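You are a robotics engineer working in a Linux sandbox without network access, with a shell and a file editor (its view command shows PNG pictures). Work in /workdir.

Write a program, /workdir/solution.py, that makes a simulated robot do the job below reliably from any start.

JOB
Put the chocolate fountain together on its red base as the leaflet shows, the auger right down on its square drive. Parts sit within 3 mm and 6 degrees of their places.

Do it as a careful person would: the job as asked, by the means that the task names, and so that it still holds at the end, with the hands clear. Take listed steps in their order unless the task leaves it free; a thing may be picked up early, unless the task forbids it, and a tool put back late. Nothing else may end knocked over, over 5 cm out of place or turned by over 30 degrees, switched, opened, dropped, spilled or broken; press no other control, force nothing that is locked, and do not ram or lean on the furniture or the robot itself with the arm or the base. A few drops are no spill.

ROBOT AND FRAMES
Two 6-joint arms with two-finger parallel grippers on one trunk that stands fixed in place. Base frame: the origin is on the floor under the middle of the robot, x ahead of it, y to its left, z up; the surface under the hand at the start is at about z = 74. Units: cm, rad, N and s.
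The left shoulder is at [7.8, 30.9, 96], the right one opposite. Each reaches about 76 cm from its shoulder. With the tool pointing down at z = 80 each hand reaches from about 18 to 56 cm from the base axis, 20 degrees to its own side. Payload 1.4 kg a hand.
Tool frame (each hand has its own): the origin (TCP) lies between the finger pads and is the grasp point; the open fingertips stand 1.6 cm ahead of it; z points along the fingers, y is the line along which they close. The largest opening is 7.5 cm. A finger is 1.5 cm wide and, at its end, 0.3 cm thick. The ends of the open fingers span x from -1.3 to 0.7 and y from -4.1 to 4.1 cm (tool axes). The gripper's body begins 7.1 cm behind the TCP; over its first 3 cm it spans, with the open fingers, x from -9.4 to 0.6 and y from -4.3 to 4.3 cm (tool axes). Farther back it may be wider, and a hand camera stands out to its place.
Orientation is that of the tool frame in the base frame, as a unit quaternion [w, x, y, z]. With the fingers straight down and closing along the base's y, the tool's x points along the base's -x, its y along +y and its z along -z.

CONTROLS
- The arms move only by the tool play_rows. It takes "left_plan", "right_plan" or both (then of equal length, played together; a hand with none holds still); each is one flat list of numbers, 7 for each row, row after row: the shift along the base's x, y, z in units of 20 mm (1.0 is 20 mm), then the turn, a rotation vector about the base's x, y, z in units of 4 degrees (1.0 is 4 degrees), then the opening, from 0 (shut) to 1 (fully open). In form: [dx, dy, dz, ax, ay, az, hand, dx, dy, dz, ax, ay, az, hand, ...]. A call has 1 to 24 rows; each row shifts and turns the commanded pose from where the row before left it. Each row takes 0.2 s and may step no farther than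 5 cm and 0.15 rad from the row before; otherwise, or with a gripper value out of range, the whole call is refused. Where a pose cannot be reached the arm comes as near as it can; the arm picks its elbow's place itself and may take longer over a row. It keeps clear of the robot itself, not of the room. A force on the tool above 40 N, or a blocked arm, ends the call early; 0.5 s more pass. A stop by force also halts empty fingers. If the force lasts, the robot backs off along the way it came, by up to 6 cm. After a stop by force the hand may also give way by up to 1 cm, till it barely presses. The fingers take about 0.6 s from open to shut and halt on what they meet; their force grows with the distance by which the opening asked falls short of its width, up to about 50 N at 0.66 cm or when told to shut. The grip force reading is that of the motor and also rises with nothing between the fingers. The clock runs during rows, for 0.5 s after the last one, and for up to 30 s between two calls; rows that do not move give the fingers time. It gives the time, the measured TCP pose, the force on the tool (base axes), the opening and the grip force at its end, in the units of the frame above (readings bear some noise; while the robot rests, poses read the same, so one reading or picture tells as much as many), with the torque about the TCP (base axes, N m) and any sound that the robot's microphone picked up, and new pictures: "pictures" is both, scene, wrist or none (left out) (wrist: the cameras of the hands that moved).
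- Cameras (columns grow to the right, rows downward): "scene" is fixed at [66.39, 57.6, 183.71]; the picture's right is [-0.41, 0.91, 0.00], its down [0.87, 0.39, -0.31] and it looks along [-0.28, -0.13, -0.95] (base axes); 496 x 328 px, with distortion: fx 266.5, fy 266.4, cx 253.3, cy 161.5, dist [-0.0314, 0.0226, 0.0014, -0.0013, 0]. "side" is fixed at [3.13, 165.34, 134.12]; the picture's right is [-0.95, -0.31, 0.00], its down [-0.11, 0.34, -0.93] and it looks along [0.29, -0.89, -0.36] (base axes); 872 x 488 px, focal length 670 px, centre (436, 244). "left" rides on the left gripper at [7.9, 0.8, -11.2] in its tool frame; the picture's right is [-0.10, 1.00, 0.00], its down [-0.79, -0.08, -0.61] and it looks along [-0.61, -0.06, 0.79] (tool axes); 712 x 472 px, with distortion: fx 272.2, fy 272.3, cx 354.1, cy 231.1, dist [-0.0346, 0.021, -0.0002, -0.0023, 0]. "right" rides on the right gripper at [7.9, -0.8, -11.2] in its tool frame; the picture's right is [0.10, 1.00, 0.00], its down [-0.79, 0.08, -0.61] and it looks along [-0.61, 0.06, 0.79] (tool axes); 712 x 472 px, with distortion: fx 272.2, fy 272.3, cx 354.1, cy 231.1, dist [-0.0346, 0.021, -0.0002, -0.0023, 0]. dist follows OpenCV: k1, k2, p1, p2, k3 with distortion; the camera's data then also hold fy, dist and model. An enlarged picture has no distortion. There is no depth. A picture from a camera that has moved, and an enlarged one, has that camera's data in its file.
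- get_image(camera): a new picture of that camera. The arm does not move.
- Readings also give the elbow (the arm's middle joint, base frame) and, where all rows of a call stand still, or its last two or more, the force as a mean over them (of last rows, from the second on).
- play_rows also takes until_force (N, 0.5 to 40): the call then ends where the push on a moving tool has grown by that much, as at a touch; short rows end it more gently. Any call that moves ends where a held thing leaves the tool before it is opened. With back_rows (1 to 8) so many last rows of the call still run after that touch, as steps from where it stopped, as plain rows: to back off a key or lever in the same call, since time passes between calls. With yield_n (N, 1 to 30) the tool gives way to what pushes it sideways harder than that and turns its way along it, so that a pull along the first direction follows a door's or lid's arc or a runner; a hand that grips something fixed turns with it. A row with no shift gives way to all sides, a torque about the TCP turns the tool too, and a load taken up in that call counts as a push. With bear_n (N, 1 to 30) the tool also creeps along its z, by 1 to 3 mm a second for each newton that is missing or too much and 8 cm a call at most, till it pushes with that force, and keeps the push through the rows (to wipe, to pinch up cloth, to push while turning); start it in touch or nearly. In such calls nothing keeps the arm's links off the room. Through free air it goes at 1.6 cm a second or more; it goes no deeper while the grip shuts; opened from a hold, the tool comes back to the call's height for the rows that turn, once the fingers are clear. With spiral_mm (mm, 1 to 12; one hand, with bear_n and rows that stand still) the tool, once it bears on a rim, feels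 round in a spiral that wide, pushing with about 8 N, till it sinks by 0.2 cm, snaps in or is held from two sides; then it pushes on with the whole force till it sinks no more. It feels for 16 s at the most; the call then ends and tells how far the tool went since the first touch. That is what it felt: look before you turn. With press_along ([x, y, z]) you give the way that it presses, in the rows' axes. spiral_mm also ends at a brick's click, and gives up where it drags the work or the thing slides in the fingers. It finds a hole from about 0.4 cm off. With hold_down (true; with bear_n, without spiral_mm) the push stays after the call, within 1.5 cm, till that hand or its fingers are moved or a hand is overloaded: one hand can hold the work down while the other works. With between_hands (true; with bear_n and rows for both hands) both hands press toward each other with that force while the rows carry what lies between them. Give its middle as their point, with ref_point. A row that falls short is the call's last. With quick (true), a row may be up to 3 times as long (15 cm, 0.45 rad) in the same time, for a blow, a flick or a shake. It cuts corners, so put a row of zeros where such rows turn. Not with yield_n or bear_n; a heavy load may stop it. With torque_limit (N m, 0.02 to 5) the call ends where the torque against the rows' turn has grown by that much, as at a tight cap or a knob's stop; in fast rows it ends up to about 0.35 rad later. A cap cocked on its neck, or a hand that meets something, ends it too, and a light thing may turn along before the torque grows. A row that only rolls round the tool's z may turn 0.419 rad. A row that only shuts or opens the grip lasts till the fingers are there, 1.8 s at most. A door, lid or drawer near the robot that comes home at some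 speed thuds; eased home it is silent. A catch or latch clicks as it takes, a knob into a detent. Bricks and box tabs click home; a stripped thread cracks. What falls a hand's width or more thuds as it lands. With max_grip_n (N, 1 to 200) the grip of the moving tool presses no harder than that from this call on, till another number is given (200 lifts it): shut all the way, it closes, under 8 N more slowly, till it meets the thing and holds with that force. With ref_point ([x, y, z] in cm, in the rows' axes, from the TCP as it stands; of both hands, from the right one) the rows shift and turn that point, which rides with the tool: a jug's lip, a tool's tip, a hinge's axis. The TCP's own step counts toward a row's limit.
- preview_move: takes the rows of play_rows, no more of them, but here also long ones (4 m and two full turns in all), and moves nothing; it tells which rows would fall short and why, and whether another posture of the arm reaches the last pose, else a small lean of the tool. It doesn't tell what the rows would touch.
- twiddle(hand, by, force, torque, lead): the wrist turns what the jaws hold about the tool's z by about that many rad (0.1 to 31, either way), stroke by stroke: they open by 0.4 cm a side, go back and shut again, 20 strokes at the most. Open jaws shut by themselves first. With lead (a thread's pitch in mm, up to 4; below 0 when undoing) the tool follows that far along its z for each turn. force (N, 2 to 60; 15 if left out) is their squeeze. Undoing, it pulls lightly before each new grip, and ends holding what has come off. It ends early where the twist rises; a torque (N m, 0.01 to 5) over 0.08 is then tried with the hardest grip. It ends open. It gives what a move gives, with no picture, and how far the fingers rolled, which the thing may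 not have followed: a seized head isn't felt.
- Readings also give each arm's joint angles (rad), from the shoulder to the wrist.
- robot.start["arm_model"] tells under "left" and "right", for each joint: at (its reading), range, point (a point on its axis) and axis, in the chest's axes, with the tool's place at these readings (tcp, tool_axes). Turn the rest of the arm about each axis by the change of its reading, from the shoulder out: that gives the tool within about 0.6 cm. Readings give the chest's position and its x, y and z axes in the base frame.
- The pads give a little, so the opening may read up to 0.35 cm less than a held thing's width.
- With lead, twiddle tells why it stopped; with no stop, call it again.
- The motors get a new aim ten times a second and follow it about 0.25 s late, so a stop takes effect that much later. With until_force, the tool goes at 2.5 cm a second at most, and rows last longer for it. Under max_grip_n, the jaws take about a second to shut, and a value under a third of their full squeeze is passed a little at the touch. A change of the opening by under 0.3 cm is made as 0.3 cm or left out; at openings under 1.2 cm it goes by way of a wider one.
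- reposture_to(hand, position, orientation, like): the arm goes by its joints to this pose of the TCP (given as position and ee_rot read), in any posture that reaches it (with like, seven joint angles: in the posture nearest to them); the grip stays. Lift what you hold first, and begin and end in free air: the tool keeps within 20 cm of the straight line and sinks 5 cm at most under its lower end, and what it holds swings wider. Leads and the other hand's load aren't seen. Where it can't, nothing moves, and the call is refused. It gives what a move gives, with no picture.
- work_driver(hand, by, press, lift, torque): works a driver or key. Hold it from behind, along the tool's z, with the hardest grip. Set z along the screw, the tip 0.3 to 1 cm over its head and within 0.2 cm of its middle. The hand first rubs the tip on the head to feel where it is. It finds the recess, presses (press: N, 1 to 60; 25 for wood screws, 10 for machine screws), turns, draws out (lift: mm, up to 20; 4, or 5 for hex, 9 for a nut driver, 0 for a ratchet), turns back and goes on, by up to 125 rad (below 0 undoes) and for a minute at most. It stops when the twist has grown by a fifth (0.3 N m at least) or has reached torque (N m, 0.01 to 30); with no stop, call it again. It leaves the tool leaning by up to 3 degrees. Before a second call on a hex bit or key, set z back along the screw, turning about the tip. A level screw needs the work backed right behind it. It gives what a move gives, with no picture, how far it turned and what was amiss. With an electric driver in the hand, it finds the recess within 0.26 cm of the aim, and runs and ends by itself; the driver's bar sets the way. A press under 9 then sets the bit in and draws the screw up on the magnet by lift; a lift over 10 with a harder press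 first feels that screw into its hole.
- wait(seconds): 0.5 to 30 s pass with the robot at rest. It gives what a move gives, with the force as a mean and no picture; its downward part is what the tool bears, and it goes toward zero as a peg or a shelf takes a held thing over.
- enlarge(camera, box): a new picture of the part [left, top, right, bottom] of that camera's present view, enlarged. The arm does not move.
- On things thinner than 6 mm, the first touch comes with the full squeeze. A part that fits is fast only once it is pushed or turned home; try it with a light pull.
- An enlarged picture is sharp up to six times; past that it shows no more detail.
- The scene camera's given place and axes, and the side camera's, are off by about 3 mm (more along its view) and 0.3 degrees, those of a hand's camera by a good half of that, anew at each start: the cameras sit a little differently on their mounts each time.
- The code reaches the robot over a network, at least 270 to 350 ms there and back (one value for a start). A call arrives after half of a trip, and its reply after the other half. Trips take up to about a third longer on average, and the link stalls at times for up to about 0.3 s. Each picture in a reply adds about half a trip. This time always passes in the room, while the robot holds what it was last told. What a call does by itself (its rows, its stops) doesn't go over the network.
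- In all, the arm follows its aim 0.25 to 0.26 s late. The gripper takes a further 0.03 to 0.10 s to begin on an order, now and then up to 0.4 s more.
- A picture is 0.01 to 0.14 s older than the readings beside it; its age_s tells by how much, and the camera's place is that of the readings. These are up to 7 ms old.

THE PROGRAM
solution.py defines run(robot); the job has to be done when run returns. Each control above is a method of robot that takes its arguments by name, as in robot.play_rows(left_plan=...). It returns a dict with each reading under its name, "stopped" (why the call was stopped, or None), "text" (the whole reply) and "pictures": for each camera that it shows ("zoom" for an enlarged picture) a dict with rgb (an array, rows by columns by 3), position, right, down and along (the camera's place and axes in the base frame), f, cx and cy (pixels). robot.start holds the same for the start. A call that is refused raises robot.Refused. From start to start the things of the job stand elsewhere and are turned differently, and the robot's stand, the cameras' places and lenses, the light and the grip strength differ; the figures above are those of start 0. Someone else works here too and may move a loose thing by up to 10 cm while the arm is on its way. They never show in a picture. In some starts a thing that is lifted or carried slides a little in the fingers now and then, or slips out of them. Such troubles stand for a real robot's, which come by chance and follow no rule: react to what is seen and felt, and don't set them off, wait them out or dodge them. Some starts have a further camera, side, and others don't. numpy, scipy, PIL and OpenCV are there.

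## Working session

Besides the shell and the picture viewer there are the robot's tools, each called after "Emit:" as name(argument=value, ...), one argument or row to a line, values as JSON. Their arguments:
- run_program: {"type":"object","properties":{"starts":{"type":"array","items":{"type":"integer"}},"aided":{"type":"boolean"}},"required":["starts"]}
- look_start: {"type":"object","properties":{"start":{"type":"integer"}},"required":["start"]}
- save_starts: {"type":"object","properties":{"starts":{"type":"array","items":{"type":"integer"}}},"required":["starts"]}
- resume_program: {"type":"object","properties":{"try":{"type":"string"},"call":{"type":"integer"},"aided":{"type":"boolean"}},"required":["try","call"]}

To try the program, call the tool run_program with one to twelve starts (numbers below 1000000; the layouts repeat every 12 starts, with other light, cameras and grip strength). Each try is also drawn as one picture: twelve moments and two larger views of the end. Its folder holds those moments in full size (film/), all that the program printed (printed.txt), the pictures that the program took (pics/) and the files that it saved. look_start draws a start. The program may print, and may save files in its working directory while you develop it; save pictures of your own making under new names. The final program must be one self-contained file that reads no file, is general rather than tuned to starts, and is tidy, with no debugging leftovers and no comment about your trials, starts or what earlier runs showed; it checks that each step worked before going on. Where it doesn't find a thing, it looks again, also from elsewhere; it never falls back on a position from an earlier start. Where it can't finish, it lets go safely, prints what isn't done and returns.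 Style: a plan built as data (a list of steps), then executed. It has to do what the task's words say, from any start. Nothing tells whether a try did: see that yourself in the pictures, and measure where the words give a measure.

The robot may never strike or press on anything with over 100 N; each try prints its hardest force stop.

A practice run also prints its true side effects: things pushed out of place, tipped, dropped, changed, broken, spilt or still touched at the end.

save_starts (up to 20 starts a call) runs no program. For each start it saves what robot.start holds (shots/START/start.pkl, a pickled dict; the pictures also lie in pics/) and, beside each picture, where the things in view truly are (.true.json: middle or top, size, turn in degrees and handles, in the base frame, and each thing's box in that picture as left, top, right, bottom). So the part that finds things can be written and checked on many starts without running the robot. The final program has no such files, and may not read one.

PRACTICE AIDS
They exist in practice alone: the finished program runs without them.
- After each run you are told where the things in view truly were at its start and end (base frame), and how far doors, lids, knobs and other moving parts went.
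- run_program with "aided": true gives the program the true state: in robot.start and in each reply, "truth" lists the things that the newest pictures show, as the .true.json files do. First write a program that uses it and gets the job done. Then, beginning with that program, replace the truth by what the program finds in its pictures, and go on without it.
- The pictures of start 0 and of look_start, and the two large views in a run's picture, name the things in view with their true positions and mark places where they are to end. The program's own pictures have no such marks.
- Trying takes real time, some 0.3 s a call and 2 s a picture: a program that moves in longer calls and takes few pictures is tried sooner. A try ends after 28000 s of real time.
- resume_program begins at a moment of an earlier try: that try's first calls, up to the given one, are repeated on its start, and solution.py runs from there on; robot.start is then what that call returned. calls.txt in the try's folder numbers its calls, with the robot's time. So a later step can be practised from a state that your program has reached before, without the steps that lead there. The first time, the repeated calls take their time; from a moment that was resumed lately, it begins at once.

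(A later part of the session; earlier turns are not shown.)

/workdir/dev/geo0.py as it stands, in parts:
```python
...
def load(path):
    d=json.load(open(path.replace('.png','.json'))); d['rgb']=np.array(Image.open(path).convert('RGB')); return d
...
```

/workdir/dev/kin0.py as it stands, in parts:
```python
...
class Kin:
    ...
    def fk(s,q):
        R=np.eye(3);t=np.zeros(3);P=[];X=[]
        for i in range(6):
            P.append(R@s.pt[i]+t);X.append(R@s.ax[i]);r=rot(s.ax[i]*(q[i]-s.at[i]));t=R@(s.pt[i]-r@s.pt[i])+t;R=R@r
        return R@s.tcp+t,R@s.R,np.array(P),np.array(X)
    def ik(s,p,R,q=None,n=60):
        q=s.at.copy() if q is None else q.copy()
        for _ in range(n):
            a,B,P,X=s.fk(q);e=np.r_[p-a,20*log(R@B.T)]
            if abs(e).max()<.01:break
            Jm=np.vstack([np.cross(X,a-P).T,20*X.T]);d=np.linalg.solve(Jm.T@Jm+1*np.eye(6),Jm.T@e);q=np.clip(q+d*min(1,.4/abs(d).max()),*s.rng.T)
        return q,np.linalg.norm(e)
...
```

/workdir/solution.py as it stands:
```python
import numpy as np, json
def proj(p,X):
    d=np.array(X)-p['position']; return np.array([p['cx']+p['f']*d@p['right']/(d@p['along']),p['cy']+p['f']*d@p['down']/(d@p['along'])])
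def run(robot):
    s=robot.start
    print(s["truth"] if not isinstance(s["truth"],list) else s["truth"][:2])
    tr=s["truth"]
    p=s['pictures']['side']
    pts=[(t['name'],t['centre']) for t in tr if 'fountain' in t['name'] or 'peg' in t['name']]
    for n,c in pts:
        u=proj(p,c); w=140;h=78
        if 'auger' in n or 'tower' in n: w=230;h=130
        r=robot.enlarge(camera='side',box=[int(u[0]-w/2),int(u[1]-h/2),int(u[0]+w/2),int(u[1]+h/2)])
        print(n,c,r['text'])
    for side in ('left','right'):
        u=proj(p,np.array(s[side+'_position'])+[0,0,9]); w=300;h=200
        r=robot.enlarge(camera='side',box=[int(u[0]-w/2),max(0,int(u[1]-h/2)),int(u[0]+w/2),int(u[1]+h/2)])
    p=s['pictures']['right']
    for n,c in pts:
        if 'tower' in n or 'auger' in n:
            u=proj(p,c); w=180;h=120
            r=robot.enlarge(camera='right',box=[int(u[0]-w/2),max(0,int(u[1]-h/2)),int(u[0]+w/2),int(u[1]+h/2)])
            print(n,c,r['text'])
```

```bash
mkdir -p /workdir/src && cd /workdir
cat > src/a_geometry.py <<'EOF'
import cv2
import numpy as np
from scipy.spatial.transform import Rotation

UP = np.array([0.0, 0.0, 1.0])
DEG = np.pi / 180


# ---------------------------------------------------------------- geometry

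def unit(v):
    return v / np.maximum(np.linalg.norm(v, axis=-1, keepdims=True), 1e-12)


def rot(v):
    """Matrix of a rotation vector."""
    return cv2.Rodrigues(np.asarray(v, float))[0]


def rotvec(R):
    return Rotation.from_matrix(R).as_rotvec()


def swing(a, b):
    """The smallest rotation that takes direction a to direction b."""
    axis = np.cross(a, b)
    return rot(unit(axis) * np.arctan2(np.linalg.norm(axis), a @ b))


def wrap(angle, period=2 * np.pi):
    return (angle + period / 2) % period - period / 2


def pose(p=(0, 0, 0), R=None):
    T = np.eye(4)
    T[:3, 3] = p
    if R is not None:
        T[:3, :3] = R
    return T


def inv(T):
    return pose(-T[:3, :3].T @ T[:3, 3], T[:3, :3].T)


def apply(T, points):
    return np.asarray(points, float) @ T[:3, :3].T + T[:3, 3]


def about(point, R):
    """The motion that turns by R about a point."""
    return pose(point - R @ point, R)


def shifted(T, by):
    return pose(T[:3, 3] + by, T[:3, :3])


def lean(T):
    """Angle between the z axis of a pose and the vertical."""
    return np.arccos(np.clip(T[2, 2], -1, 1))


def yaw(T):
    return np.arctan2(T[1, 0] - T[0, 1], T[0, 0] + T[1, 1])
EOF
cat > src/b_shapes.py <<'EOF'


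# ------------------------------------------------------------------ shapes

class Shape:
    """A turned part: a closed profile of (radius, height, shows an edge)."""

    def __init__(self, profile):
        table = np.array(profile, float)
        self.r, self.z, self.crease = table[:, 0], table[:, 1], table[:, 2] > 0
        self.dr, self.dz = np.roll(self.r, -1) - self.r, np.roll(self.z, -1) - self.z
        self.radius, self.height = self.r.max(), self.z.max()

    def edges(self, eye, step):
        """Points and tangents of the rings and outlines that an eye might see."""
        points, tangents = [], []
        for r, z in zip(self.r[self.crease], self.z[self.crease]):
            a = np.linspace(0, 2 * np.pi, max(12, int(2 * np.pi * r / step)), endpoint=False)
            points.append(np.c_[r * np.cos(a), r * np.sin(a), np.full(len(a), z)])
            tangents.append(np.c_[-np.sin(a), np.cos(a), 0 * a])
        off_axis, bearing = max(np.hypot(eye[0], eye[1]), 1e-6), np.arctan2(eye[1], eye[0])
        for r, z, dr, dz in zip(self.r, self.z, self.dr, self.dz):
            cosine = (dz * r - dr * (z - eye[2])) / (dz * off_axis) if dz > 0 else 2
            count = int(round(np.hypot(dr, dz) / step))
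            if abs(cosine) < 1 and count:
                share = (np.arange(count)[:, None] + 0.5) / count
                for a in bearing + np.array([-1, 1]) * np.arccos(cosine):
                    line = np.array([dr * np.cos(a), dr * np.sin(a), dz])
                    points.append([r * np.cos(a), r * np.sin(a), z] + share * line)
                    tangents.append(np.tile(unit(line), (count, 1)))
        return np.vstack(points), np.vstack(tangents)

    def hides(self, eye, points):
        """Which points the part covers, as seen from the eye."""
        hidden = np.zeros(len(points), bool)
        way = unit(eye - points)
        reach = np.linalg.norm(eye - points, axis=1)
        middle = np.array([0, 0, self.height / 2]) - points
        along = np.clip((middle * way).sum(1), 0, reach)
        near = (np.linalg.norm(middle - along[:, None] * way, axis=1)
                < np.hypot(self.radius, self.height / 2) + 0.1)
        q, d, reach = points[near], way[near], reach[near, None]
        dd, qd, qq = ((u[:, :2] * v[:, :2]).sum(1)[:, None] for u, v in ((d, d), (q, d), (q, q)))
        level = self.dz * self.r - self.dr * self.z
        u, v = level + self.dr * q[:, 2:], self.dr * d[:, 2:]
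        a, b, c = self.dz ** 2 * dd - v * v, self.dz ** 2 * qd - u * v, self.dz ** 2 * qq - u * u
        a = np.where(abs(a) < 1e-12, 1e-12, a)
        square = b * b - a * c
        root = np.sqrt(np.maximum(square, 0))
        for t in ((-b - root) / a, (-b + root) / a):
            r, z = np.sqrt(np.maximum(dd * t * t + 2 * qd * t + qq, 0)), q[:, 2:] + t * d[:, 2:]
            share = (((r - self.r) * self.dr + (z - self.z) * self.dz)
                     / (self.dr ** 2 + self.dz ** 2))
            hidden[near] |= ((square > -1e-9) & (t > 0.06) & (t < reach) & (share >= 0)
                             & (share <= 1)
                             & (abs(self.dz * r - self.dr * z - level) < 1e-3)).any(1)
        return hidden


def tier(rim, collar, bulge):
    return Shape([(rim - 0.3, 0, 0), (rim, 0, 1), (rim - 0.2, 0.5, 1),
                  ((rim + collar) / 2, bulge, 0), (collar, 2.0, 1), (collar, 3.2, 1),
                  (collar - 0.3, 3.2, 1), (collar - 0.3, 1.7, 0)])


SHAPES = {
    "base": Shape([(0, 0, 0), (7.3, 0, 0), (7.3, 0.4, 0), (7.65, 0.5, 0), (7.65, 1.0, 0),
                   (6.65, 6.1, 0), (6.45, 6.65, 0), (6.0, 6.95, 0), (5.6, 7.0, 1),
                   (0.75, 7.0, 1), (0.75, 8.55, 0), (0.6, 8.7, 0), (0, 8.7, 0)]),
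    "bowl": Shape([(0.8, 0, 0), (5.25, 0, 1), (8.97, 2.85, 1), (8.97, 4.1, 1), (8.62, 4.1, 1),
                   (8.62, 2.72, 1), (5.2, 0.4, 1), (1.65, 0.4, 1), (1.65, 1.65, 1),
                   (1.5, 1.8, 1), (0.8, 1.8, 1)]),
    "tower": Shape([(1.85, 0, 0), (2.4, 0, 1), (2.4, 5.6, 1), (2.15, 5.7, 0), (2.15, 8.75, 1),
                    (1.9, 8.85, 0), (1.9, 11.8, 1), (1.65, 11.9, 0), (1.65, 15.3, 0),
                    (1.58, 15.4, 1), (1.44, 15.4, 1), (1.44, 1.8, 0), (1.75, 1.6, 0)]),
    "large": tier(6.7, 2.55, 1.6),
    "middle": tier(5.5, 2.3, 1.37),
    "small": tier(4.3, 2.05, 1.2),
    "crown": Shape([(1.75, 0, 0), (2.05, 0, 1), (2.05, 1.1, 1), (2.7, 2.7, 1), (2.45, 2.7, 1),
                    (1.25, 1.5, 1), (1.25, 1.1, 0), (1.75, 1.1, 0)]),
    "auger": Shape([(0, 0, 0), (0.52, 0, 0), (0.52, 16.3, 0), (0.44, 16.4, 1), (0, 16.4, 0)]),
}
EOF
cat > build.py <<'EOF'
import glob,sys
src=''.join(open(f).read() for f in sorted(glob.glob('/workdir/src/*.py')))
open('/workdir/dev/sol.py','w').write(src)
extra=''.join('\n\n'+open(f).read() for f in sys.argv[1:])
open('/workdir/solution.py','w').write(src+extra)
compile(src+extra,'solution.py','exec')
EOF
cat > dev/exp1.py <<'EOF'
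import pickle
def run(robot):
    LOG=[]
    st=robot.start; side='left'
    def rd(r):
        q=r[side+'_ee_rot']; return pose(r[side+'_position'],Rotation.from_quat([q[1],q[2],q[3],q[0]]).as_matrix())
    cmd=[rd(st)]
    def tool(az,tilt): return rot([0,0,az*DEG])@rot([0,-tilt*DEG,0])@np.diag([-1.,1,-1])
    def go(T,tag,pic=None,still=2,g=1.0,**kw):
        d=T[:3,3]-cmd[0][:3,3]; w=rotvec(T[:3,:3]@cmd[0][:3,:3].T)
        n=int(max(1,np.ceil(np.linalg.norm(d)/2.5),np.ceil(np.linalg.norm(w)/0.12)))
        rows=[list(d/n/2)+list(w/n/DEG/4)+[g]]*n+[[0]*6+[g]]*still
        a=dict(left_plan=[float(x) for r in rows for x in r],**kw)
        if pic: a['pictures']=pic
        r=robot.play_rows(**a); cmd[0]=T; M=rd(r)
        print(tag,'t',r['time_s'],'err',(M[:3,3]-T[:3,3]).round(2),(rotvec(M[:3,:3]@T[:3,:3].T)/DEG).round(2),'F',r[side+'_wrist_force'],r['stopped'])
        LOG.append((tag,T,r)); return r
    r=go(cmd[0],'zero'); print(r['text']); print([k for k in r])
    go(pose([42,44,96],tool(0,20)),'A','wrist')
    go(cmd[0],'zero','wrist')
    for ax in range(3):
        for sg in (1,-1):
            for i in range(6):
                go(shifted(cmd[0],np.eye(3)[ax]*0.1*sg),f'ax{ax} {sg}','wrist' if i in(2,5) else None)
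    for p,az,t in [([42,44,96],0,0),([36,44,92],0,0),([36,44,92],50,0),([36,44,92],-50,0),([44,44,92],0,20),([50,50,90],0,35),([52,45,88],0,50),([48,60,90],40,30),([46,70,88],45,30),
                   ([42,44,96],0,20),([48,30,90],0,30),([55,25,86],0,35),([50,30,100],0,25),([45,28,92],-40,20),([45,32,92],40,20),([42,44,96],0,20)]:
        go(pose(p,tool(az,t)),f'P {p} {az} {t}','wrist')
    for g in (0.7,0.55,0.4,0.13,0.0):
        r=go(cmd[0],f'g{g}','wrist',still=4,g=g); print(r['left_width'],r['left_gripper_force'])
    print(robot.preview_move(left_plan=[20,0,0,0,0,0,1])['text'])
    pickle.dump((st,LOG),open('log.pkl','wb'))
EOF
python3 build.py dev/exp1.py
```

```text
(no output)
```

Emit:
run_program(
  starts=[0],
  aided=true,
)

```text
start 0: the program ran to its end; ended at 119 s after 61 calls; force stops 0; side effects: none; picture: runs/007_start0/film.png
truly, at the start (base frame, cm): fountain base middle [38.1, 51.8, 79.1], turned -83.0 degrees; fountain bowl middle [35.5, 72.9, 76.1], turned -176.0 degrees; fountain auger middle [27.3, 23.1, 83.2], turned -87.0 degrees; fountain tower middle [22.8, 52.8, 81.7], turned -172.0 degrees; large fountain tier middle [40.7, 34.6, 75.6], turned -90.0 degrees; middle fountain tier middle [48.8, 14.4, 75.6], turned -132.0 degrees; small fountain tier middle [58.2, 49.8, 75.6], turned -110.0 degrees; fountain crown middle [52.2, 83.7, 75.3], turned -61.0 degrees; peg board middle [27.0, 28.1, 75.1], turned -87.0 degrees
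truly, at the end (base frame, cm): fountain base middle [43.7, 53.0, 79.1], turned -80.0 degrees; fountain bowl middle [35.5, 72.9, 76.1], turned -176.0 degrees; fountain auger middle [27.3, 23.1, 83.2], turned -87.0 degrees; fountain tower middle [22.8, 52.8, 81.7], turned -172.0 degrees; large fountain tier middle [40.7, 34.6, 75.6], turned -90.0 degrees; middle fountain tier middle [48.8, 14.4, 75.6], turned -132.0 degrees; small fountain tier middle [58.2, 49.8, 75.6], turned -110.0 degrees; fountain crown middle [52.2, 83.7, 75.3], turned -61.0 degrees; peg board middle [27.0, 28.1, 75.1], turned -87.0 degrees
1 0.66 0.15] F [0.2, 0.3, -0.6] None
ax2 -1 t 56.6 err [-0.09  0.3  -0.29] [0.21 0.66 0.15] F [-0.1, 0.4, -0.3] None
ax2 -1 t 58.3 err [-0.09  0.29 -0.19] [0.21 0.66 0.15] F [1.6, 1.2, 0.6] None
ax2 -1 t 59.9 err [-0.09  0.29 -0.1 ] [0.21 0.66 0.15] F [3.0, 1.6, 1.1] None
ax2 -1 t 61.3 err [-0.09  0.28  0.  ] [0.21 0.66 0.15] F [2.0, 1.2, 0.8] None
P [42, 44, 96] 0 0 t 63.4 err [-0.04  0.01  0.31] [-0.23 -1.15 -0.11] F [-1.1, 1.6, 1.2] None
P [36, 44, 92] 0 0 t 65.5 err [ 0.11 -0.22 -0.19] [-0.69  0.46  0.46] F [4.7, 1.6, 0.5] None
P [36, 44, 92] 50 0 t 68.5 err [ 0.08 -0.23 -0.24] [-0.66  0.33 -0.71] F [3.8, 2.3, 0.6] None
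P [36, 44, 92] -50 0 t 73.0 err [-0.05 -0.07 -0.3 ] [-0.85  0.9   0.82] F [4.0, 1.7, 0.1] None
P [44, 44, 92] 0 20 t 76.0 err [-0.31 -0.06  0.37] [ 0.48  0.3  -0.73] F [-1.1, -1.5, 0.5] None
P [50, 50, 90] 0 35 t 78.3 err [-0.62 -0.25  0.05] [-0.32  0.81  0.26] F [-4.4, -3.6, 0.1] None
P [52, 45, 88] 0 50 t 80.4 err [-0.1   0.31 -0.71] [ 0.26  1.07 -0.01] F [4.3, 1.9, 0.0] None
P [48, 60, 90] 40 30 t 83.2 err [ 0.27 -0.21  0.45] [-0.   -0.91 -0.88] F [-4.4, -3.5, -1.6] None
P [46, 70, 88] 45 30 t 85.7 err [0.13 0.01 0.64] [ 0.74 -0.24  0.46] F [-3.5, -4.4, -0.1] None
P [42, 44, 96] 0 20 t 89.4 err [ 0.4   0.4  -0.24] [0.11 0.08 0.72] F [4.4, 2.2, 0.9] None
P [48, 30, 90] 0 30 t 92.2 err [0.04 0.09 0.7 ] [-0.24 -0.74 -0.42] F [0.7, 0.3, 2.7] None
P [55, 25, 86] 0 35 t 94.5 err [-0.48  0.08  0.21] [-0.37  0.56 -0.36] F [-4.9, 1.9, 0.0] None
P [50, 30, 100] 0 25 t 97.5 err [ 0.08  0.09 -0.97] [0.17 0.76 0.27] F [-0.4, -0.1, -2.9] None
P [45, 28, 92] -40 20 t 100.2 err [ 0.11  0.28 -0.23] [0.25 0.97 0.81] F [4.4, 0.0, 0.1] None
P [45, 32, 92] 40 20 t 104.1 err [ 0.12 -0.2   0.19] [-0.33 -0.54 -0.81] F [-4.1, -0.9, -0.7] None
P [42, 44, 96] 0 20 t 106.7 err [ 0.04  0.04 -0.17] [ 0.33 -0.04  0.76] F [-2.5, -2.1, -2.6] None
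g0.7 t 109.0 err [ 0.04  0.05 -0.16] [ 0.22 -0.04  0.74] F [-1.4, -0.9, -1.0] None
5.29 0.0
g0.55 t 111.1 err [ 0.05  0.04 -0.15] [ 0.22 -0.04  0.74] F [-0.9, -2.1, -0.9] None
4.1 0.0
g0.4 t 113.4 err [ 0.05  0.05 -0.14] [ 0.22 -0.04  0.74] F [-1.9, -1.3, -1.9] None
3.01 0.0
g0.13 t 115.7 err [ 0.06  0.05 -0.13] [ 0.22 -0.04  0.74] F [-1.1, -2.2, -1.4] None
1.01 0.0
g0.0 t 117.9 err [ 0.07  0.05 -0.12] [ 0.22 -0.04  0.74] F [-0.9, -0.6, -1.0] None
0.0 38.3
left hand would fall short: row 1 (row 1: the arm can't take that pose from this posture; short by 26.4 cm and 0.0 rad; no clear posture reaches the last pose from here)
```

```bash
cd /workdir/runs/007_start0; ls . film; head -75 printed.txt | cut -c1-200; python3 - <<'EOF'
import pickle
st,L=pickle.load(open('log.pkl','rb'))
last=None
for tag,T,r in L:
    b=[t for t in r.get('truth',[]) if t['name']=='fountain base']
    if b and b[0]['centre']!=last: print(tag,r['time_s'],r['left_position'],b[0]); last=b[0]['centre']
EOF
```

```text
.:
calls.txt
film
film.png
log.pkl
pics
printed.txt
solution.py

film:
00_0s.png
01_12s.png
02_18s.png
03_31s.png
04_43s.png
05_55s.png
06_61s.png
07_76s.png
08_89s.png
09_100s.png
10_107s.png
11_119s.png
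zero t 1.3 err [ 0.   -0.01  0.  ] [-0.11 -0.11 -0.  ] F [-0.6, 0.5, -0.5] None
time_s: 1.3
left_position: [27.88, 42.76, 103.22]
left_ee_rot: [0.007, -0.003, 1.0, -0.004]
left_wrist_force: [-0.6, 0.5, -0.5]
left_mean force: [-0.12, -0.13, -0.28]
left_moment: [-0.01, 0.05, -0.03]
left_width: 7.51
left_gripper_force: 0.2
left_joint angles: [-0.461, 0.087, 0.0, 1.525, 1.522, 1.559, -0.454]
left_elbow: [9.79, 31.89, 122.3]
right_position: [27.34, 2.81, 98.48]
right_ee_rot: [0.007, -0.003, 1.0, 0.002]
right_wrist_force: [0.5, -0.6, 0.0]
right_mean force: [0.0, 0.23, -0.25]
right_moment: [0.03, 0.02, -0.01]
right_width: 7.51
right_gripper_force: 0.1
right_joint angles: [0.909, 0.586, 0.0, 1.042, 1.501, 1.58, 0.904]
right_elbow: [16.21, -16.91, 118.0]
left joints allow a turn about the tool's z of: [1.571, -2.618]
chest position: [-0.01, -0.02, 95.99]
chest axes: [[1.0, 0.0, 0.0], [0.0, 1.0, 0.0], [0.0, 0.0, 1.0]]
['stopped', 'text', 'time_s', 'left_position', 'left_ee_rot', 'left_wrist_force', 'left_mean force', 'left_moment', 'left_width', 'left_gripper_force', 'left_joint angles', 'left_elbow', 'right_positi
A t 4.0 err [-0.23  0.21  0.54] [ 0.7  -0.15  0.01] F [-2.2, -0.7, -0.4] None
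zero t 5.7 err [-0.23  0.21  0.54] [ 0.7  -0.15  0.01] F [-2.0, -0.6, 0.4] None
ax0 1 t 7.3 err [-0.31  0.21  0.34] [0.7  0.08 0.01] F [-2.4, -1.2, -0.4] None
ax0 1 t 8.8 err [-0.41  0.19  0.24] [0.56 0.3  0.1 ] F [-3.9, -0.7, -1.2] None
ax0 1 t 10.3 err [-0.46  0.2   0.14] [0.45 0.42 0.08] F [-4.0, -0.1, -1.6] None
ax0 1 t 12.0 err [-0.53  0.21  0.12] [0.45 0.42 0.08] F [-4.3, -1.6, -1.0] None
ax0 1 t 13.5 err [-0.42  0.13  0.09] [0.34 0.42 0.06] F [-4.1, -0.9, -1.7] None
ax0 1 t 15.0 err [-0.34  0.2   0.17] [0.45 0.19 0.08] F [-4.7, -1.1, -1.2] None
ax0 -1 t 16.6 err [-0.24  0.21  0.18] [0.45 0.19 0.08] F [-3.4, -1.4, -1.2] None
ax0 -1 t 18.1 err [-0.15  0.25  0.18] [0.45 0.19 0.08] F [-2.2, -0.6, 0.5] None
ax0 -1 t 19.6 err [-0.06  0.24  0.18] [0.45 0.19 0.08] F [-0.1, 0.5, 1.1] None
ax0 -1 t 21.3 err [-0.01  0.26  0.17] [0.43 0.19 0.19] F [2.5, -0.1, 1.4] None
ax0 -1 t 22.8 err [0.01 0.27 0.08] [0.32 0.42 0.17] F [2.8, 1.8, 0.7] None
ax0 -1 t 24.3 err [0.1  0.27 0.08] [0.32 0.42 0.17] F [2.1, 0.7, 2.1] None
ax1 1 t 25.9 err [0.08 0.21 0.07] [0.32 0.42 0.17] F [2.4, 1.5, 0.6] None
ax1 1 t 27.4 err [0.05 0.12 0.05] [0.32 0.42 0.17] F [1.9, -0.4, 0.0] None
ax1 1 t 28.9 err [0.03 0.1  0.06] [0.41 0.42 0.31] F [1.6, 0.0, 1.0] None
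ax1 1 t 30.5 err [-0.02  0.15  0.04] [0.26 0.42 0.51] F [1.3, -0.2, 0.6] None
ax1 1 t 32.0 err [-0.05  0.13  0.04] [0.37 0.42 0.53] F [-0.4, -0.4, -0.3] None
ax1 1 t 33.5 err [-0.07  0.05  0.04] [0.37 0.42 0.53] F [-0.9, -1.4, -0.7] None
ax1 -1 t 35.2 err [-0.07  0.15  0.04] [0.37 0.42 0.53] F [0.9, 0.0, 1.4] None
ax1 -1 t 36.6 err [-0.06  0.2   0.04] [0.37 0.42 0.53] F [0.6, 0.4, 0.7] None
ax1 -1 t 38.1 err [-0.07  0.25  0.  ] [0.28 0.55 0.4 ] F [1.5, 0.1, 1.2] None
ax1 -1 t 39.8 err [-0.11  0.25 -0.07] [0.28 0.55 0.4 ] F [2.6, 1.9, 1.4] None
ax1 -1 t 41.3 err [-0.11  0.32 -0.08] [0.3  0.55 0.29] F [2.5, 2.6, 0.8] None
ax1 -1 t 42.8 err [-0.08  0.35 -0.06] [0.32 0.66 0.17] F [3.8, 1.7, 0.9] None
ax2 1 t 44.4 err [-0.08  0.34 -0.17] [0.32 0.66 0.17] F [2.9, 1.2, 1.2] None
ax2 1 t 45.9 err [-0.09  0.33 -0.27] [0.32 0.66 0.17] F [2.3, 1.5, 0.5] None
ax2 1 t 47.4 err [-0.08  0.33 -0.36] [0.21 0.66 0.15] F [0.6, 0.5, 0.1] None
ax2 1 t 49.0 err [-0.08  0.32 -0.45] [0.32 0.66 0.17] F [1.5, 1.1, -0.6] None
ax2 1 t 50.5 err [-0.12  0.31 -0.53] [0.21 0.66 0.15] F [-0.8, -0.1, -2.1] None
ax2 1 t 52.0 err [-0.11  0.31 -0.61] [0.21 0.66 0.15] F [-1.5, 0.8, -2.8] None
ax2 -1 t 53.7 err [-0.1   0.31 -0.5 ] [0.21 0.66 0.15] F [-0.7, -0.3, -1.9] None
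ax2 -1 t 55.1 err [-0.09  0.3  -0.4 ] [0.21 0.66 0.15] F [0.2, 0.3, -0.6] None
ax2 -1 t 56.6 err [-0.09  0.3  -0.29] [0.21 0.66 0.15] F [-0.1, 0.4, -0.3] None
ax2 -1 t 58.3 err [-0.09  0.29 -0.19] [0.21 0.66 0.15] F [1.6, 1.2, 0.6] None
ax2 -1 t 59.9 err [-0.09  0.29 -0.1 ] [0.21 0.66 0.15] F [3.0, 1.6, 1.1] None
ax2 -1 t 61.3 err [-0.09  0.28  0.  ] [0.21 0.66 0.15] F [2.0, 1.2, 0.8] None
P [42, 44, 96] 0 0 t 63.4 err [-0.04  0.01  0.31] [-0.23 -1.15 -0.11] F [-1.1, 1.6, 1.2] None
P [36, 44, 92] 0 0 t 65.5 err [ 0.11 -0.22 -0.19] [-0.69  0.46  0.46] F [4.7, 1.6, 0.5] None
P [36, 44, 92] 50 0 t 68.5 err [ 0.08 -0.23 -0.24] [-0.66  0.33 -0.71] F [3.8, 2.3, 0.6] None
P [36, 44, 92] -50 0 t 73.0 err [-0.05 -0.07 -0.3 ] [-0.85  0.9   0.82] F [4.0, 1.7, 0.1] None
P [44, 44, 92] 0 20 t 76.0 err [-0.31 -0.06  0.37] [ 0.48  0.3  -0.73] F [-1.1, -1.5, 0.5] None
P [50, 50, 90] 0 35 t 78.3 err [-0.62 -0.25  0.05] [-0.32  0.81  0.26] F [-4.4, -3.6, 0.1] None
P [52, 45, 88] 0 50 t 80.4 err [-0.1   0.31 -0.71] [ 0.26  1.07 -0.01] F [4.3, 1.9, 0.0] None
P [48, 60, 90] 40 30 t 83.2 err [ 0.27 -0.21  0.45] [-0.   -0.91 -0.88] F [-4.4, -3.5, -1.6] None
P [46, 70, 88] 45 30 t 85.7 err [0.13 0.01 0.64] [ 0.74 -0.24  0.46] F [-3.5, -4.4, -0.1] None
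P [42, 44, 96] 0 20 t 89.4 err [ 0.4   0.4  -0.24] [0.11 0.08 0.72] F [4.4, 2.2, 0.9] None
P [48, 30, 90] 0 30 t 92.2 err [0.04 0.09 0.7 ] [-0.24 -0.74 -0.42] F [0.7, 0.3, 2.7] None
P [55, 25, 86] 0 35 t 94.5 err [-0.48  0.08  0.21] [-0.37  0.56 -0.36] F [-4.9, 1.9, 0.0] None
P [50, 30, 100] 0 25 t 97.5 err [ 0.08  0.09 -0.97] [0.17 0.76 0.27] F [-0.4, -0.1, -2.9] None
zero 1.3 [27.88, 42.76, 103.22] {'name': 'fountain base', 'centre': [38.1, 51.8, 79.1], 'size': [15.4, 16.2, 10.2], 'yaw': -83.0, 'tilt': 0, 'foot_top_z': [74.0, 84.2]}
P [46, 70, 88] 45 30 85.7 [46.13, 70.01, 88.64] {'name': 'fountain base', 'centre': [43.7, 53.0, 79.1], 'size': [15.4, 16.2, 10.2], 'yaw': -80.0, 'tilt': 0, 'foot_top_z': [74.0, 84.2]}
```

```bash
cd /workdir/dev; cat > an1.py <<'EOF'
from kin0 import *
import sys
np.set_printoptions(suppress=True,linewidth=200,precision=2)
st,L=pickle.load(open(sys.argv[1],'rb'));K=Kin(st,'left')
for tag,T,r in L:
    q=np.array(r['left_joint angles'])[J];a,R,_,_=K.fk(q)
    qc,e=K.ik(T[:3,3],T[:3,:3],q)
    print(f'{tag:26s}','fk-read',a-r['left_position'],'q-qc mrad',((q-qc)*1000).round(0).astype(int),'q',(q*1000).round().astype(int))
EOF
python3 an1.py ../runs/007_start0/log.pkl
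```

```text
zero                       fk-read [-0.03 -0.   -0.02] q-qc mrad [-1 -1  2 -1 -1  0] q [-461   87 1525 1522 1559 -454]
A                          fk-read [ 0.03 -0.02  0.03] q-qc mrad [ -2 -14  -4   9   8  -7] q [-389  279 1559  970 1450 -372]
zero                       fk-read [ 0.03 -0.02  0.03] q-qc mrad [ -2 -14  -4   9   8  -7] q [-389  279 1559  970 1450 -372]
ax0 1                      fk-read [ 0.01 -0.03  0.05] q-qc mrad [ -3 -12   1   8   8  -6] q [-389  284 1559  970 1450 -370]
ax0 1                      fk-read [ 0.04 -0.08 -0.07] q-qc mrad [ -2 -10   5   7   8  -7] q [-387  290 1559  970 1450 -370]
ax0 1                      fk-read [ 0.04 -0.08 -0.02] q-qc mrad [ -3 -10   8   6   8  -5] q [-387  293 1557  970 1450 -368]
ax0 1                      fk-read [ 0.06 -0.07 -0.01] q-qc mrad [ -4 -12  11   5   7  -6] q [-387  295 1555  970 1450 -368]
ax0 1                      fk-read [ 0.05 -0.04  0.03] q-qc mrad [ -2 -11   9   4   7  -6] q [-384  300 1548  970 1450 -367]
ax0 1                      fk-read [ 0.04 -0.05  0.01] q-qc mrad [ -3 -10   6   3   7  -5] q [-384  304 1541  970 1450 -365]
ax0 -1                     fk-read [ 0.04 -0.06  0.  ] q-qc mrad [-2 -7  2  4  7 -4] q [-384  304 1541  970 1450 -365]
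ax0 -1                     fk-read [ 0.02 -0.02  0.  ] q-qc mrad [-3 -3 -3  5  7 -5] q [-386  304 1541  970 1450 -367]
ax0 -1                     fk-read [ 0.03 -0.02  0.  ] q-qc mrad [-2  0 -8  6  8 -2] q [-386  304 1541  970 1450 -365]
ax0 -1                     fk-read [ 0.02 -0.01 -0.05] q-qc mrad [ -2   4 -10   7   8  -3] q [-387  304 1543  970 1450 -367]
ax0 -1                     fk-read [ 0.03 -0.05 -0.04] q-qc mrad [ -1   8 -12   8   8  -3] q [-387  304 1546  970 1450 -367]
ax0 -1                     fk-read [ 0.04 -0.05 -0.04] q-qc mrad [  0  11 -17   9   9  -2] q [-387  304 1546  970 1450 -367]
ax1 1                      fk-read [ 0.06 -0.09 -0.03] q-qc mrad [  2  10 -15   8   9   1] q [-387  304 1546  970 1450 -367]
ax1 1                      fk-read [ 0.06 -0.03 -0.01] q-qc mrad [  3   8 -13   7  10   3] q [-389  304 1546  970 1450 -367]
ax1 1                      fk-read [ 0.05 -0.03 -0.02] q-qc mrad [  3   7 -11   7  11   5] q [-391  304 1546  970 1450 -367]
ax1 1                      fk-read [ 0.03 -0.02 -0.  ] q-qc mrad [ 1  5 -8  6 11  7] q [-396  304 1546  970 1449 -368]
ax1 1                      fk-read [ 0.03 -0.02 -0.  ] q-qc mrad [ 1  3 -6  5 11  9] q [-398  304 1546  970 1449 -368]
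ax1 1                      fk-read [ 0.02  0.04 -0.  ] q-qc mrad [ 2  2 -4  4 12 10] q [-400  304 1546  970 1449 -370]
ax1 -1                     fk-read [ 0.02  0.04 -0.  ] q-qc mrad [-1  3 -6  5 11  7] q [-400  304 1546  970 1449 -370]
ax1 -1                     fk-read [ 0.04  0.02 -0.  ] q-qc mrad [-1  5 -8  6 11  5] q [-398  304 1546  970 1449 -370]
ax1 -1                     fk-read [-0.01 -0.05 -0.08] q-qc mrad [-2  7 -7  7 10  3] q [-396  304 1550  970 1449 -370]
ax1 -1                     fk-read [ 0.01 -0.04  0.01] q-qc mrad [-2  6 -7  7  9  0] q [-394  302 1552  970 1449 -370]
ax1 -1                     fk-read [ 0.01 -0.01  0.02] q-qc mrad [-5  8 -9  8  8 -2] q [-394  302 1552  970 1449 -370]
ax1 -1                     fk-read [ 0.03 -0.05 -0.  ] q-qc mrad [ -4   9 -11   9   8  -3] q [-391  302 1552  970 1449 -368]
ax2 1                      fk-read [ 0.03 -0.04  0.01] q-qc mrad [-4  9 -7  5  8 -3] q [-391  302 1552  970 1449 -368]
ax2 1                      fk-read [ 0.01 -0.04 -0.02] q-qc mrad [-4 10 -2  1  8 -3] q [-391  302 1553  970 1449 -368]
ax2 1                      fk-read [ 0.03 -0.03 -0.  ] q-qc mrad [-4 10  0 -3  8 -3] q [-391  302 1552  970 1449 -368]
ax2 1                      fk-read [ 0.03 -0.02 -0.01] q-qc mrad [-4 10  4 -7  8 -3] q [-391  302 1552  970 1449 -368]
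ax2 1                      fk-read [ 0.02 -0.03 -0.04] q-qc mrad [-4 10  8 -8  8 -3] q [-391  302 1552  972 1449 -368]
ax2 1                      fk-read [ 0.01 -0.03 -0.06] q-qc mrad [ -4  10  11 -12   8  -3] q [-391  302 1552  972 1449 -368]
ax2 -1                     fk-read [ 0.   -0.03 -0.07] q-qc mrad [-4 10  8 -8  8 -3] q [-391  302 1552  972 1449 -368]
ax2 -1                     fk-read [-0.01 -0.02 -0.07] q-qc mrad [-4 10  4 -5  8 -3] q [-391  302 1552  972 1449 -368]
ax2 -1                     fk-read [-0.01 -0.02 -0.08] q-qc mrad [-4 10  0 -1  8 -3] q [-391  302 1552  972 1449 -368]
ax2 -1                     fk-read [-0.01 -0.01 -0.08] q-qc mrad [-4 10 -3  3  8 -3] q [-391  302 1552  972 1449 -368]
ax2 -1                     fk-read [-0.01 -0.01 -0.07] q-qc mrad [-4  9 -7  7  8 -3] q [-391  302 1552  972 1449 -368]
ax2 -1                     fk-read [ 0.02 -0.07 -0.07] q-qc mrad [ -2   9 -11  11   8  -3] q [-389  302 1552  972 1449 -368]
P [42, 44, 96] 0 0         fk-read [0.02 0.   0.01] q-qc mrad [ -5 -20  16 -14 -11  -5] q [-339  616 1080 1428 1560 -339]
P [36, 44, 92] 0 0         fk-read [-0.01 -0.06 -0.06] q-qc mrad [ 3 14 -8  7 -9 10] q [-384  414 1573 1168 1562 -377]
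P [36, 44, 92] 50 0        fk-read [-0.02 -0.03 -0.03] q-qc mrad [ 5 10 -1  2 -7 -7] q [-482  410 1580 1162 1564  379]
P [36, 44, 92] -50 0       fk-read [ 0.01 -0.06 -0.01] q-qc mrad [ -2  18 -12  12  -9  13] q [ -316   319  1705  1136  1562 -1173]
P [44, 44, 92] 0 20        fk-read [-0.   -0.04 -0.07] q-qc mrad [  3 -11   2  13   4 -13] q [-365  370 1606  843 1452 -360]
P [50, 50, 90] 0 35        fk-read [-0.04  0.01 -0.05] q-qc mrad [  0 -15  16  14   5   4] q [-485  490 1590  522 1306 -403]
P [52, 45, 88] 0 50        fk-read [ 0.03 -0.02  0.03] q-qc mrad [ -3  19  -9   7   6 -10] q [-398  415 1962  -51 1278 -272]
P [48, 60, 90] 40 30       fk-read [ 0.05 -0.09 -0.04] q-qc mrad [  4 -10   5  -7 -13  -5] q [-609  663 1286  658 1600   68]
P [46, 70, 88] 45 30       fk-read [0.01 0.01 0.03] q-qc mrad [  4 -13   2  -3  10   7] q [-782  916  915  773 1581    7]
P [42, 44, 96] 0 20        fk-read [ 0.04 -0.07 -0.04] q-qc mrad [ -2  21 -17  -5   6   7] q [-389  314 1546  956 1447 -358]
P [48, 30, 90] 0 30        fk-read [ 0.01 -0.05 -0.06] q-qc mrad [ -4 -14  -3   6 -11  -8] q [  -5  290 1833  483 1560   -9]
P [55, 25, 86] 0 35        fk-read [-0.03 -0.06 -0.03] q-qc mrad [ -3 -14   9  16 -12  -3] q [ 112  546 1674  325 1625   91]
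P [50, 30, 100] 0 25       fk-read [-0.01 -0.05  0.02] q-qc mrad [  1  12  17 -16   5   3] q [   0  436 1262 1021 1576    3]
P [45, 28, 92] -40 20      fk-read [-0.02 -0.02 -0.06] q-qc mrad [ -5  20 -18  14   7   8] q [  21  367 1628  885 1363 -634]
P [45, 32, 92] 40 20       fk-read [-0.   -0.02  0.03] q-qc mrad [  3  -7   2  -7  -8 -11] q [ -24  340 1648  864 1777  630]
P [42, 44, 96] 0 20        fk-read [ 0.01 -0.01  0.01] q-qc mrad [  3   0   6 -10  10  14] q [-384  293 1569  951 1452 -351]
g0.7                       fk-read [ 0.01 -0.02  0.  ] q-qc mrad [  3   0   6 -10  10  14] q [-384  293 1569  951 1452 -351]
g0.55                      fk-read [ 0.   -0.01 -0.01] q-qc mrad [  3   0   6 -10  10  14] q [-384  293 1569  951 1452 -351]
g0.4                       fk-read [ 0.05 -0.    0.04] q-qc mrad [  3   0   4 -10  11  14] q [-384  293 1567  951 1452 -351]
g0.13                      fk-read [0.04 0.01 0.03] q-qc mrad [  3   0   4 -10  11  12] q [-384  293 1567  951 1452 -353]
g0.0                       fk-read [0.03 0.01 0.02] q-qc mrad [  3   0   4 -10  11  12] q [-384  293 1567  951 1452 -353]
```

```bash
cd /workdir; python3 - <<'EOF'
import pickle, numpy as np, cv2
from PIL import Image
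st,L=pickle.load(open('runs/007_start0/log.pkl','rb'))
ims=[]
for tag,T,r in L[-6:]:
    p=r['pictures']['left']; K=np.array([[p['f'],0,p['cx']],[0,p['fy'],p['cy']],[0,0,1]])
    im=cv2.undistort(p['rgb'],K,p['dist']); im=(255*(im/255)**0.7).astype(np.uint8)
    for x in range(0,712,50): cv2.line(im,(x,0),(x,5),(255,255,0)); cv2.putText(im,str(x),(x-10,15),0,.35,(255,255,0))
    for y in range(0,472,50): cv2.line(im,(0,y),(5,y),(255,255,0)); cv2.putText(im,str(y),(7,y+4),0,.35,(255,255,0))
    ims.append(im)
Image.fromarray(np.vstack([np.hstack([ims[0],ims[2]]),np.hstack([ims[3],ims[5]])])).save('pics/m1.png')
from scipy.spatial.transform import Rotation
for tag,T,r in L[-3:]:
    q=r['left_ee_rot'];R=Rotation.from_quat([q[1],q[2],q[3],q[0]]).as_matrix();p=r['pictures']['left']
    print((p['position']-r['left_position'])@R,(np.array([p['right'],p['down'],p['along']])@R).round(4).tolist())
EOF
```

```text
[  7.89437787   0.85547643 -11.3060054 ] [[-0.0981, 0.9951, -0.002], [-0.7874, -0.0789, -0.6113], [-0.6086, -0.0584, 0.7914]]
[  7.89437787   0.85547643 -11.3060054 ] [[-0.0982, 0.9951, -0.0021], [-0.7872, -0.0789, -0.6116], [-0.6088, -0.0584, 0.7912]]
[  7.90366426   0.8656041  -11.30935103] [[-0.0981, 0.9952, -0.0022], [-0.7869, -0.0789, -0.6118], [-0.6091, -0.0583, 0.791]]
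```

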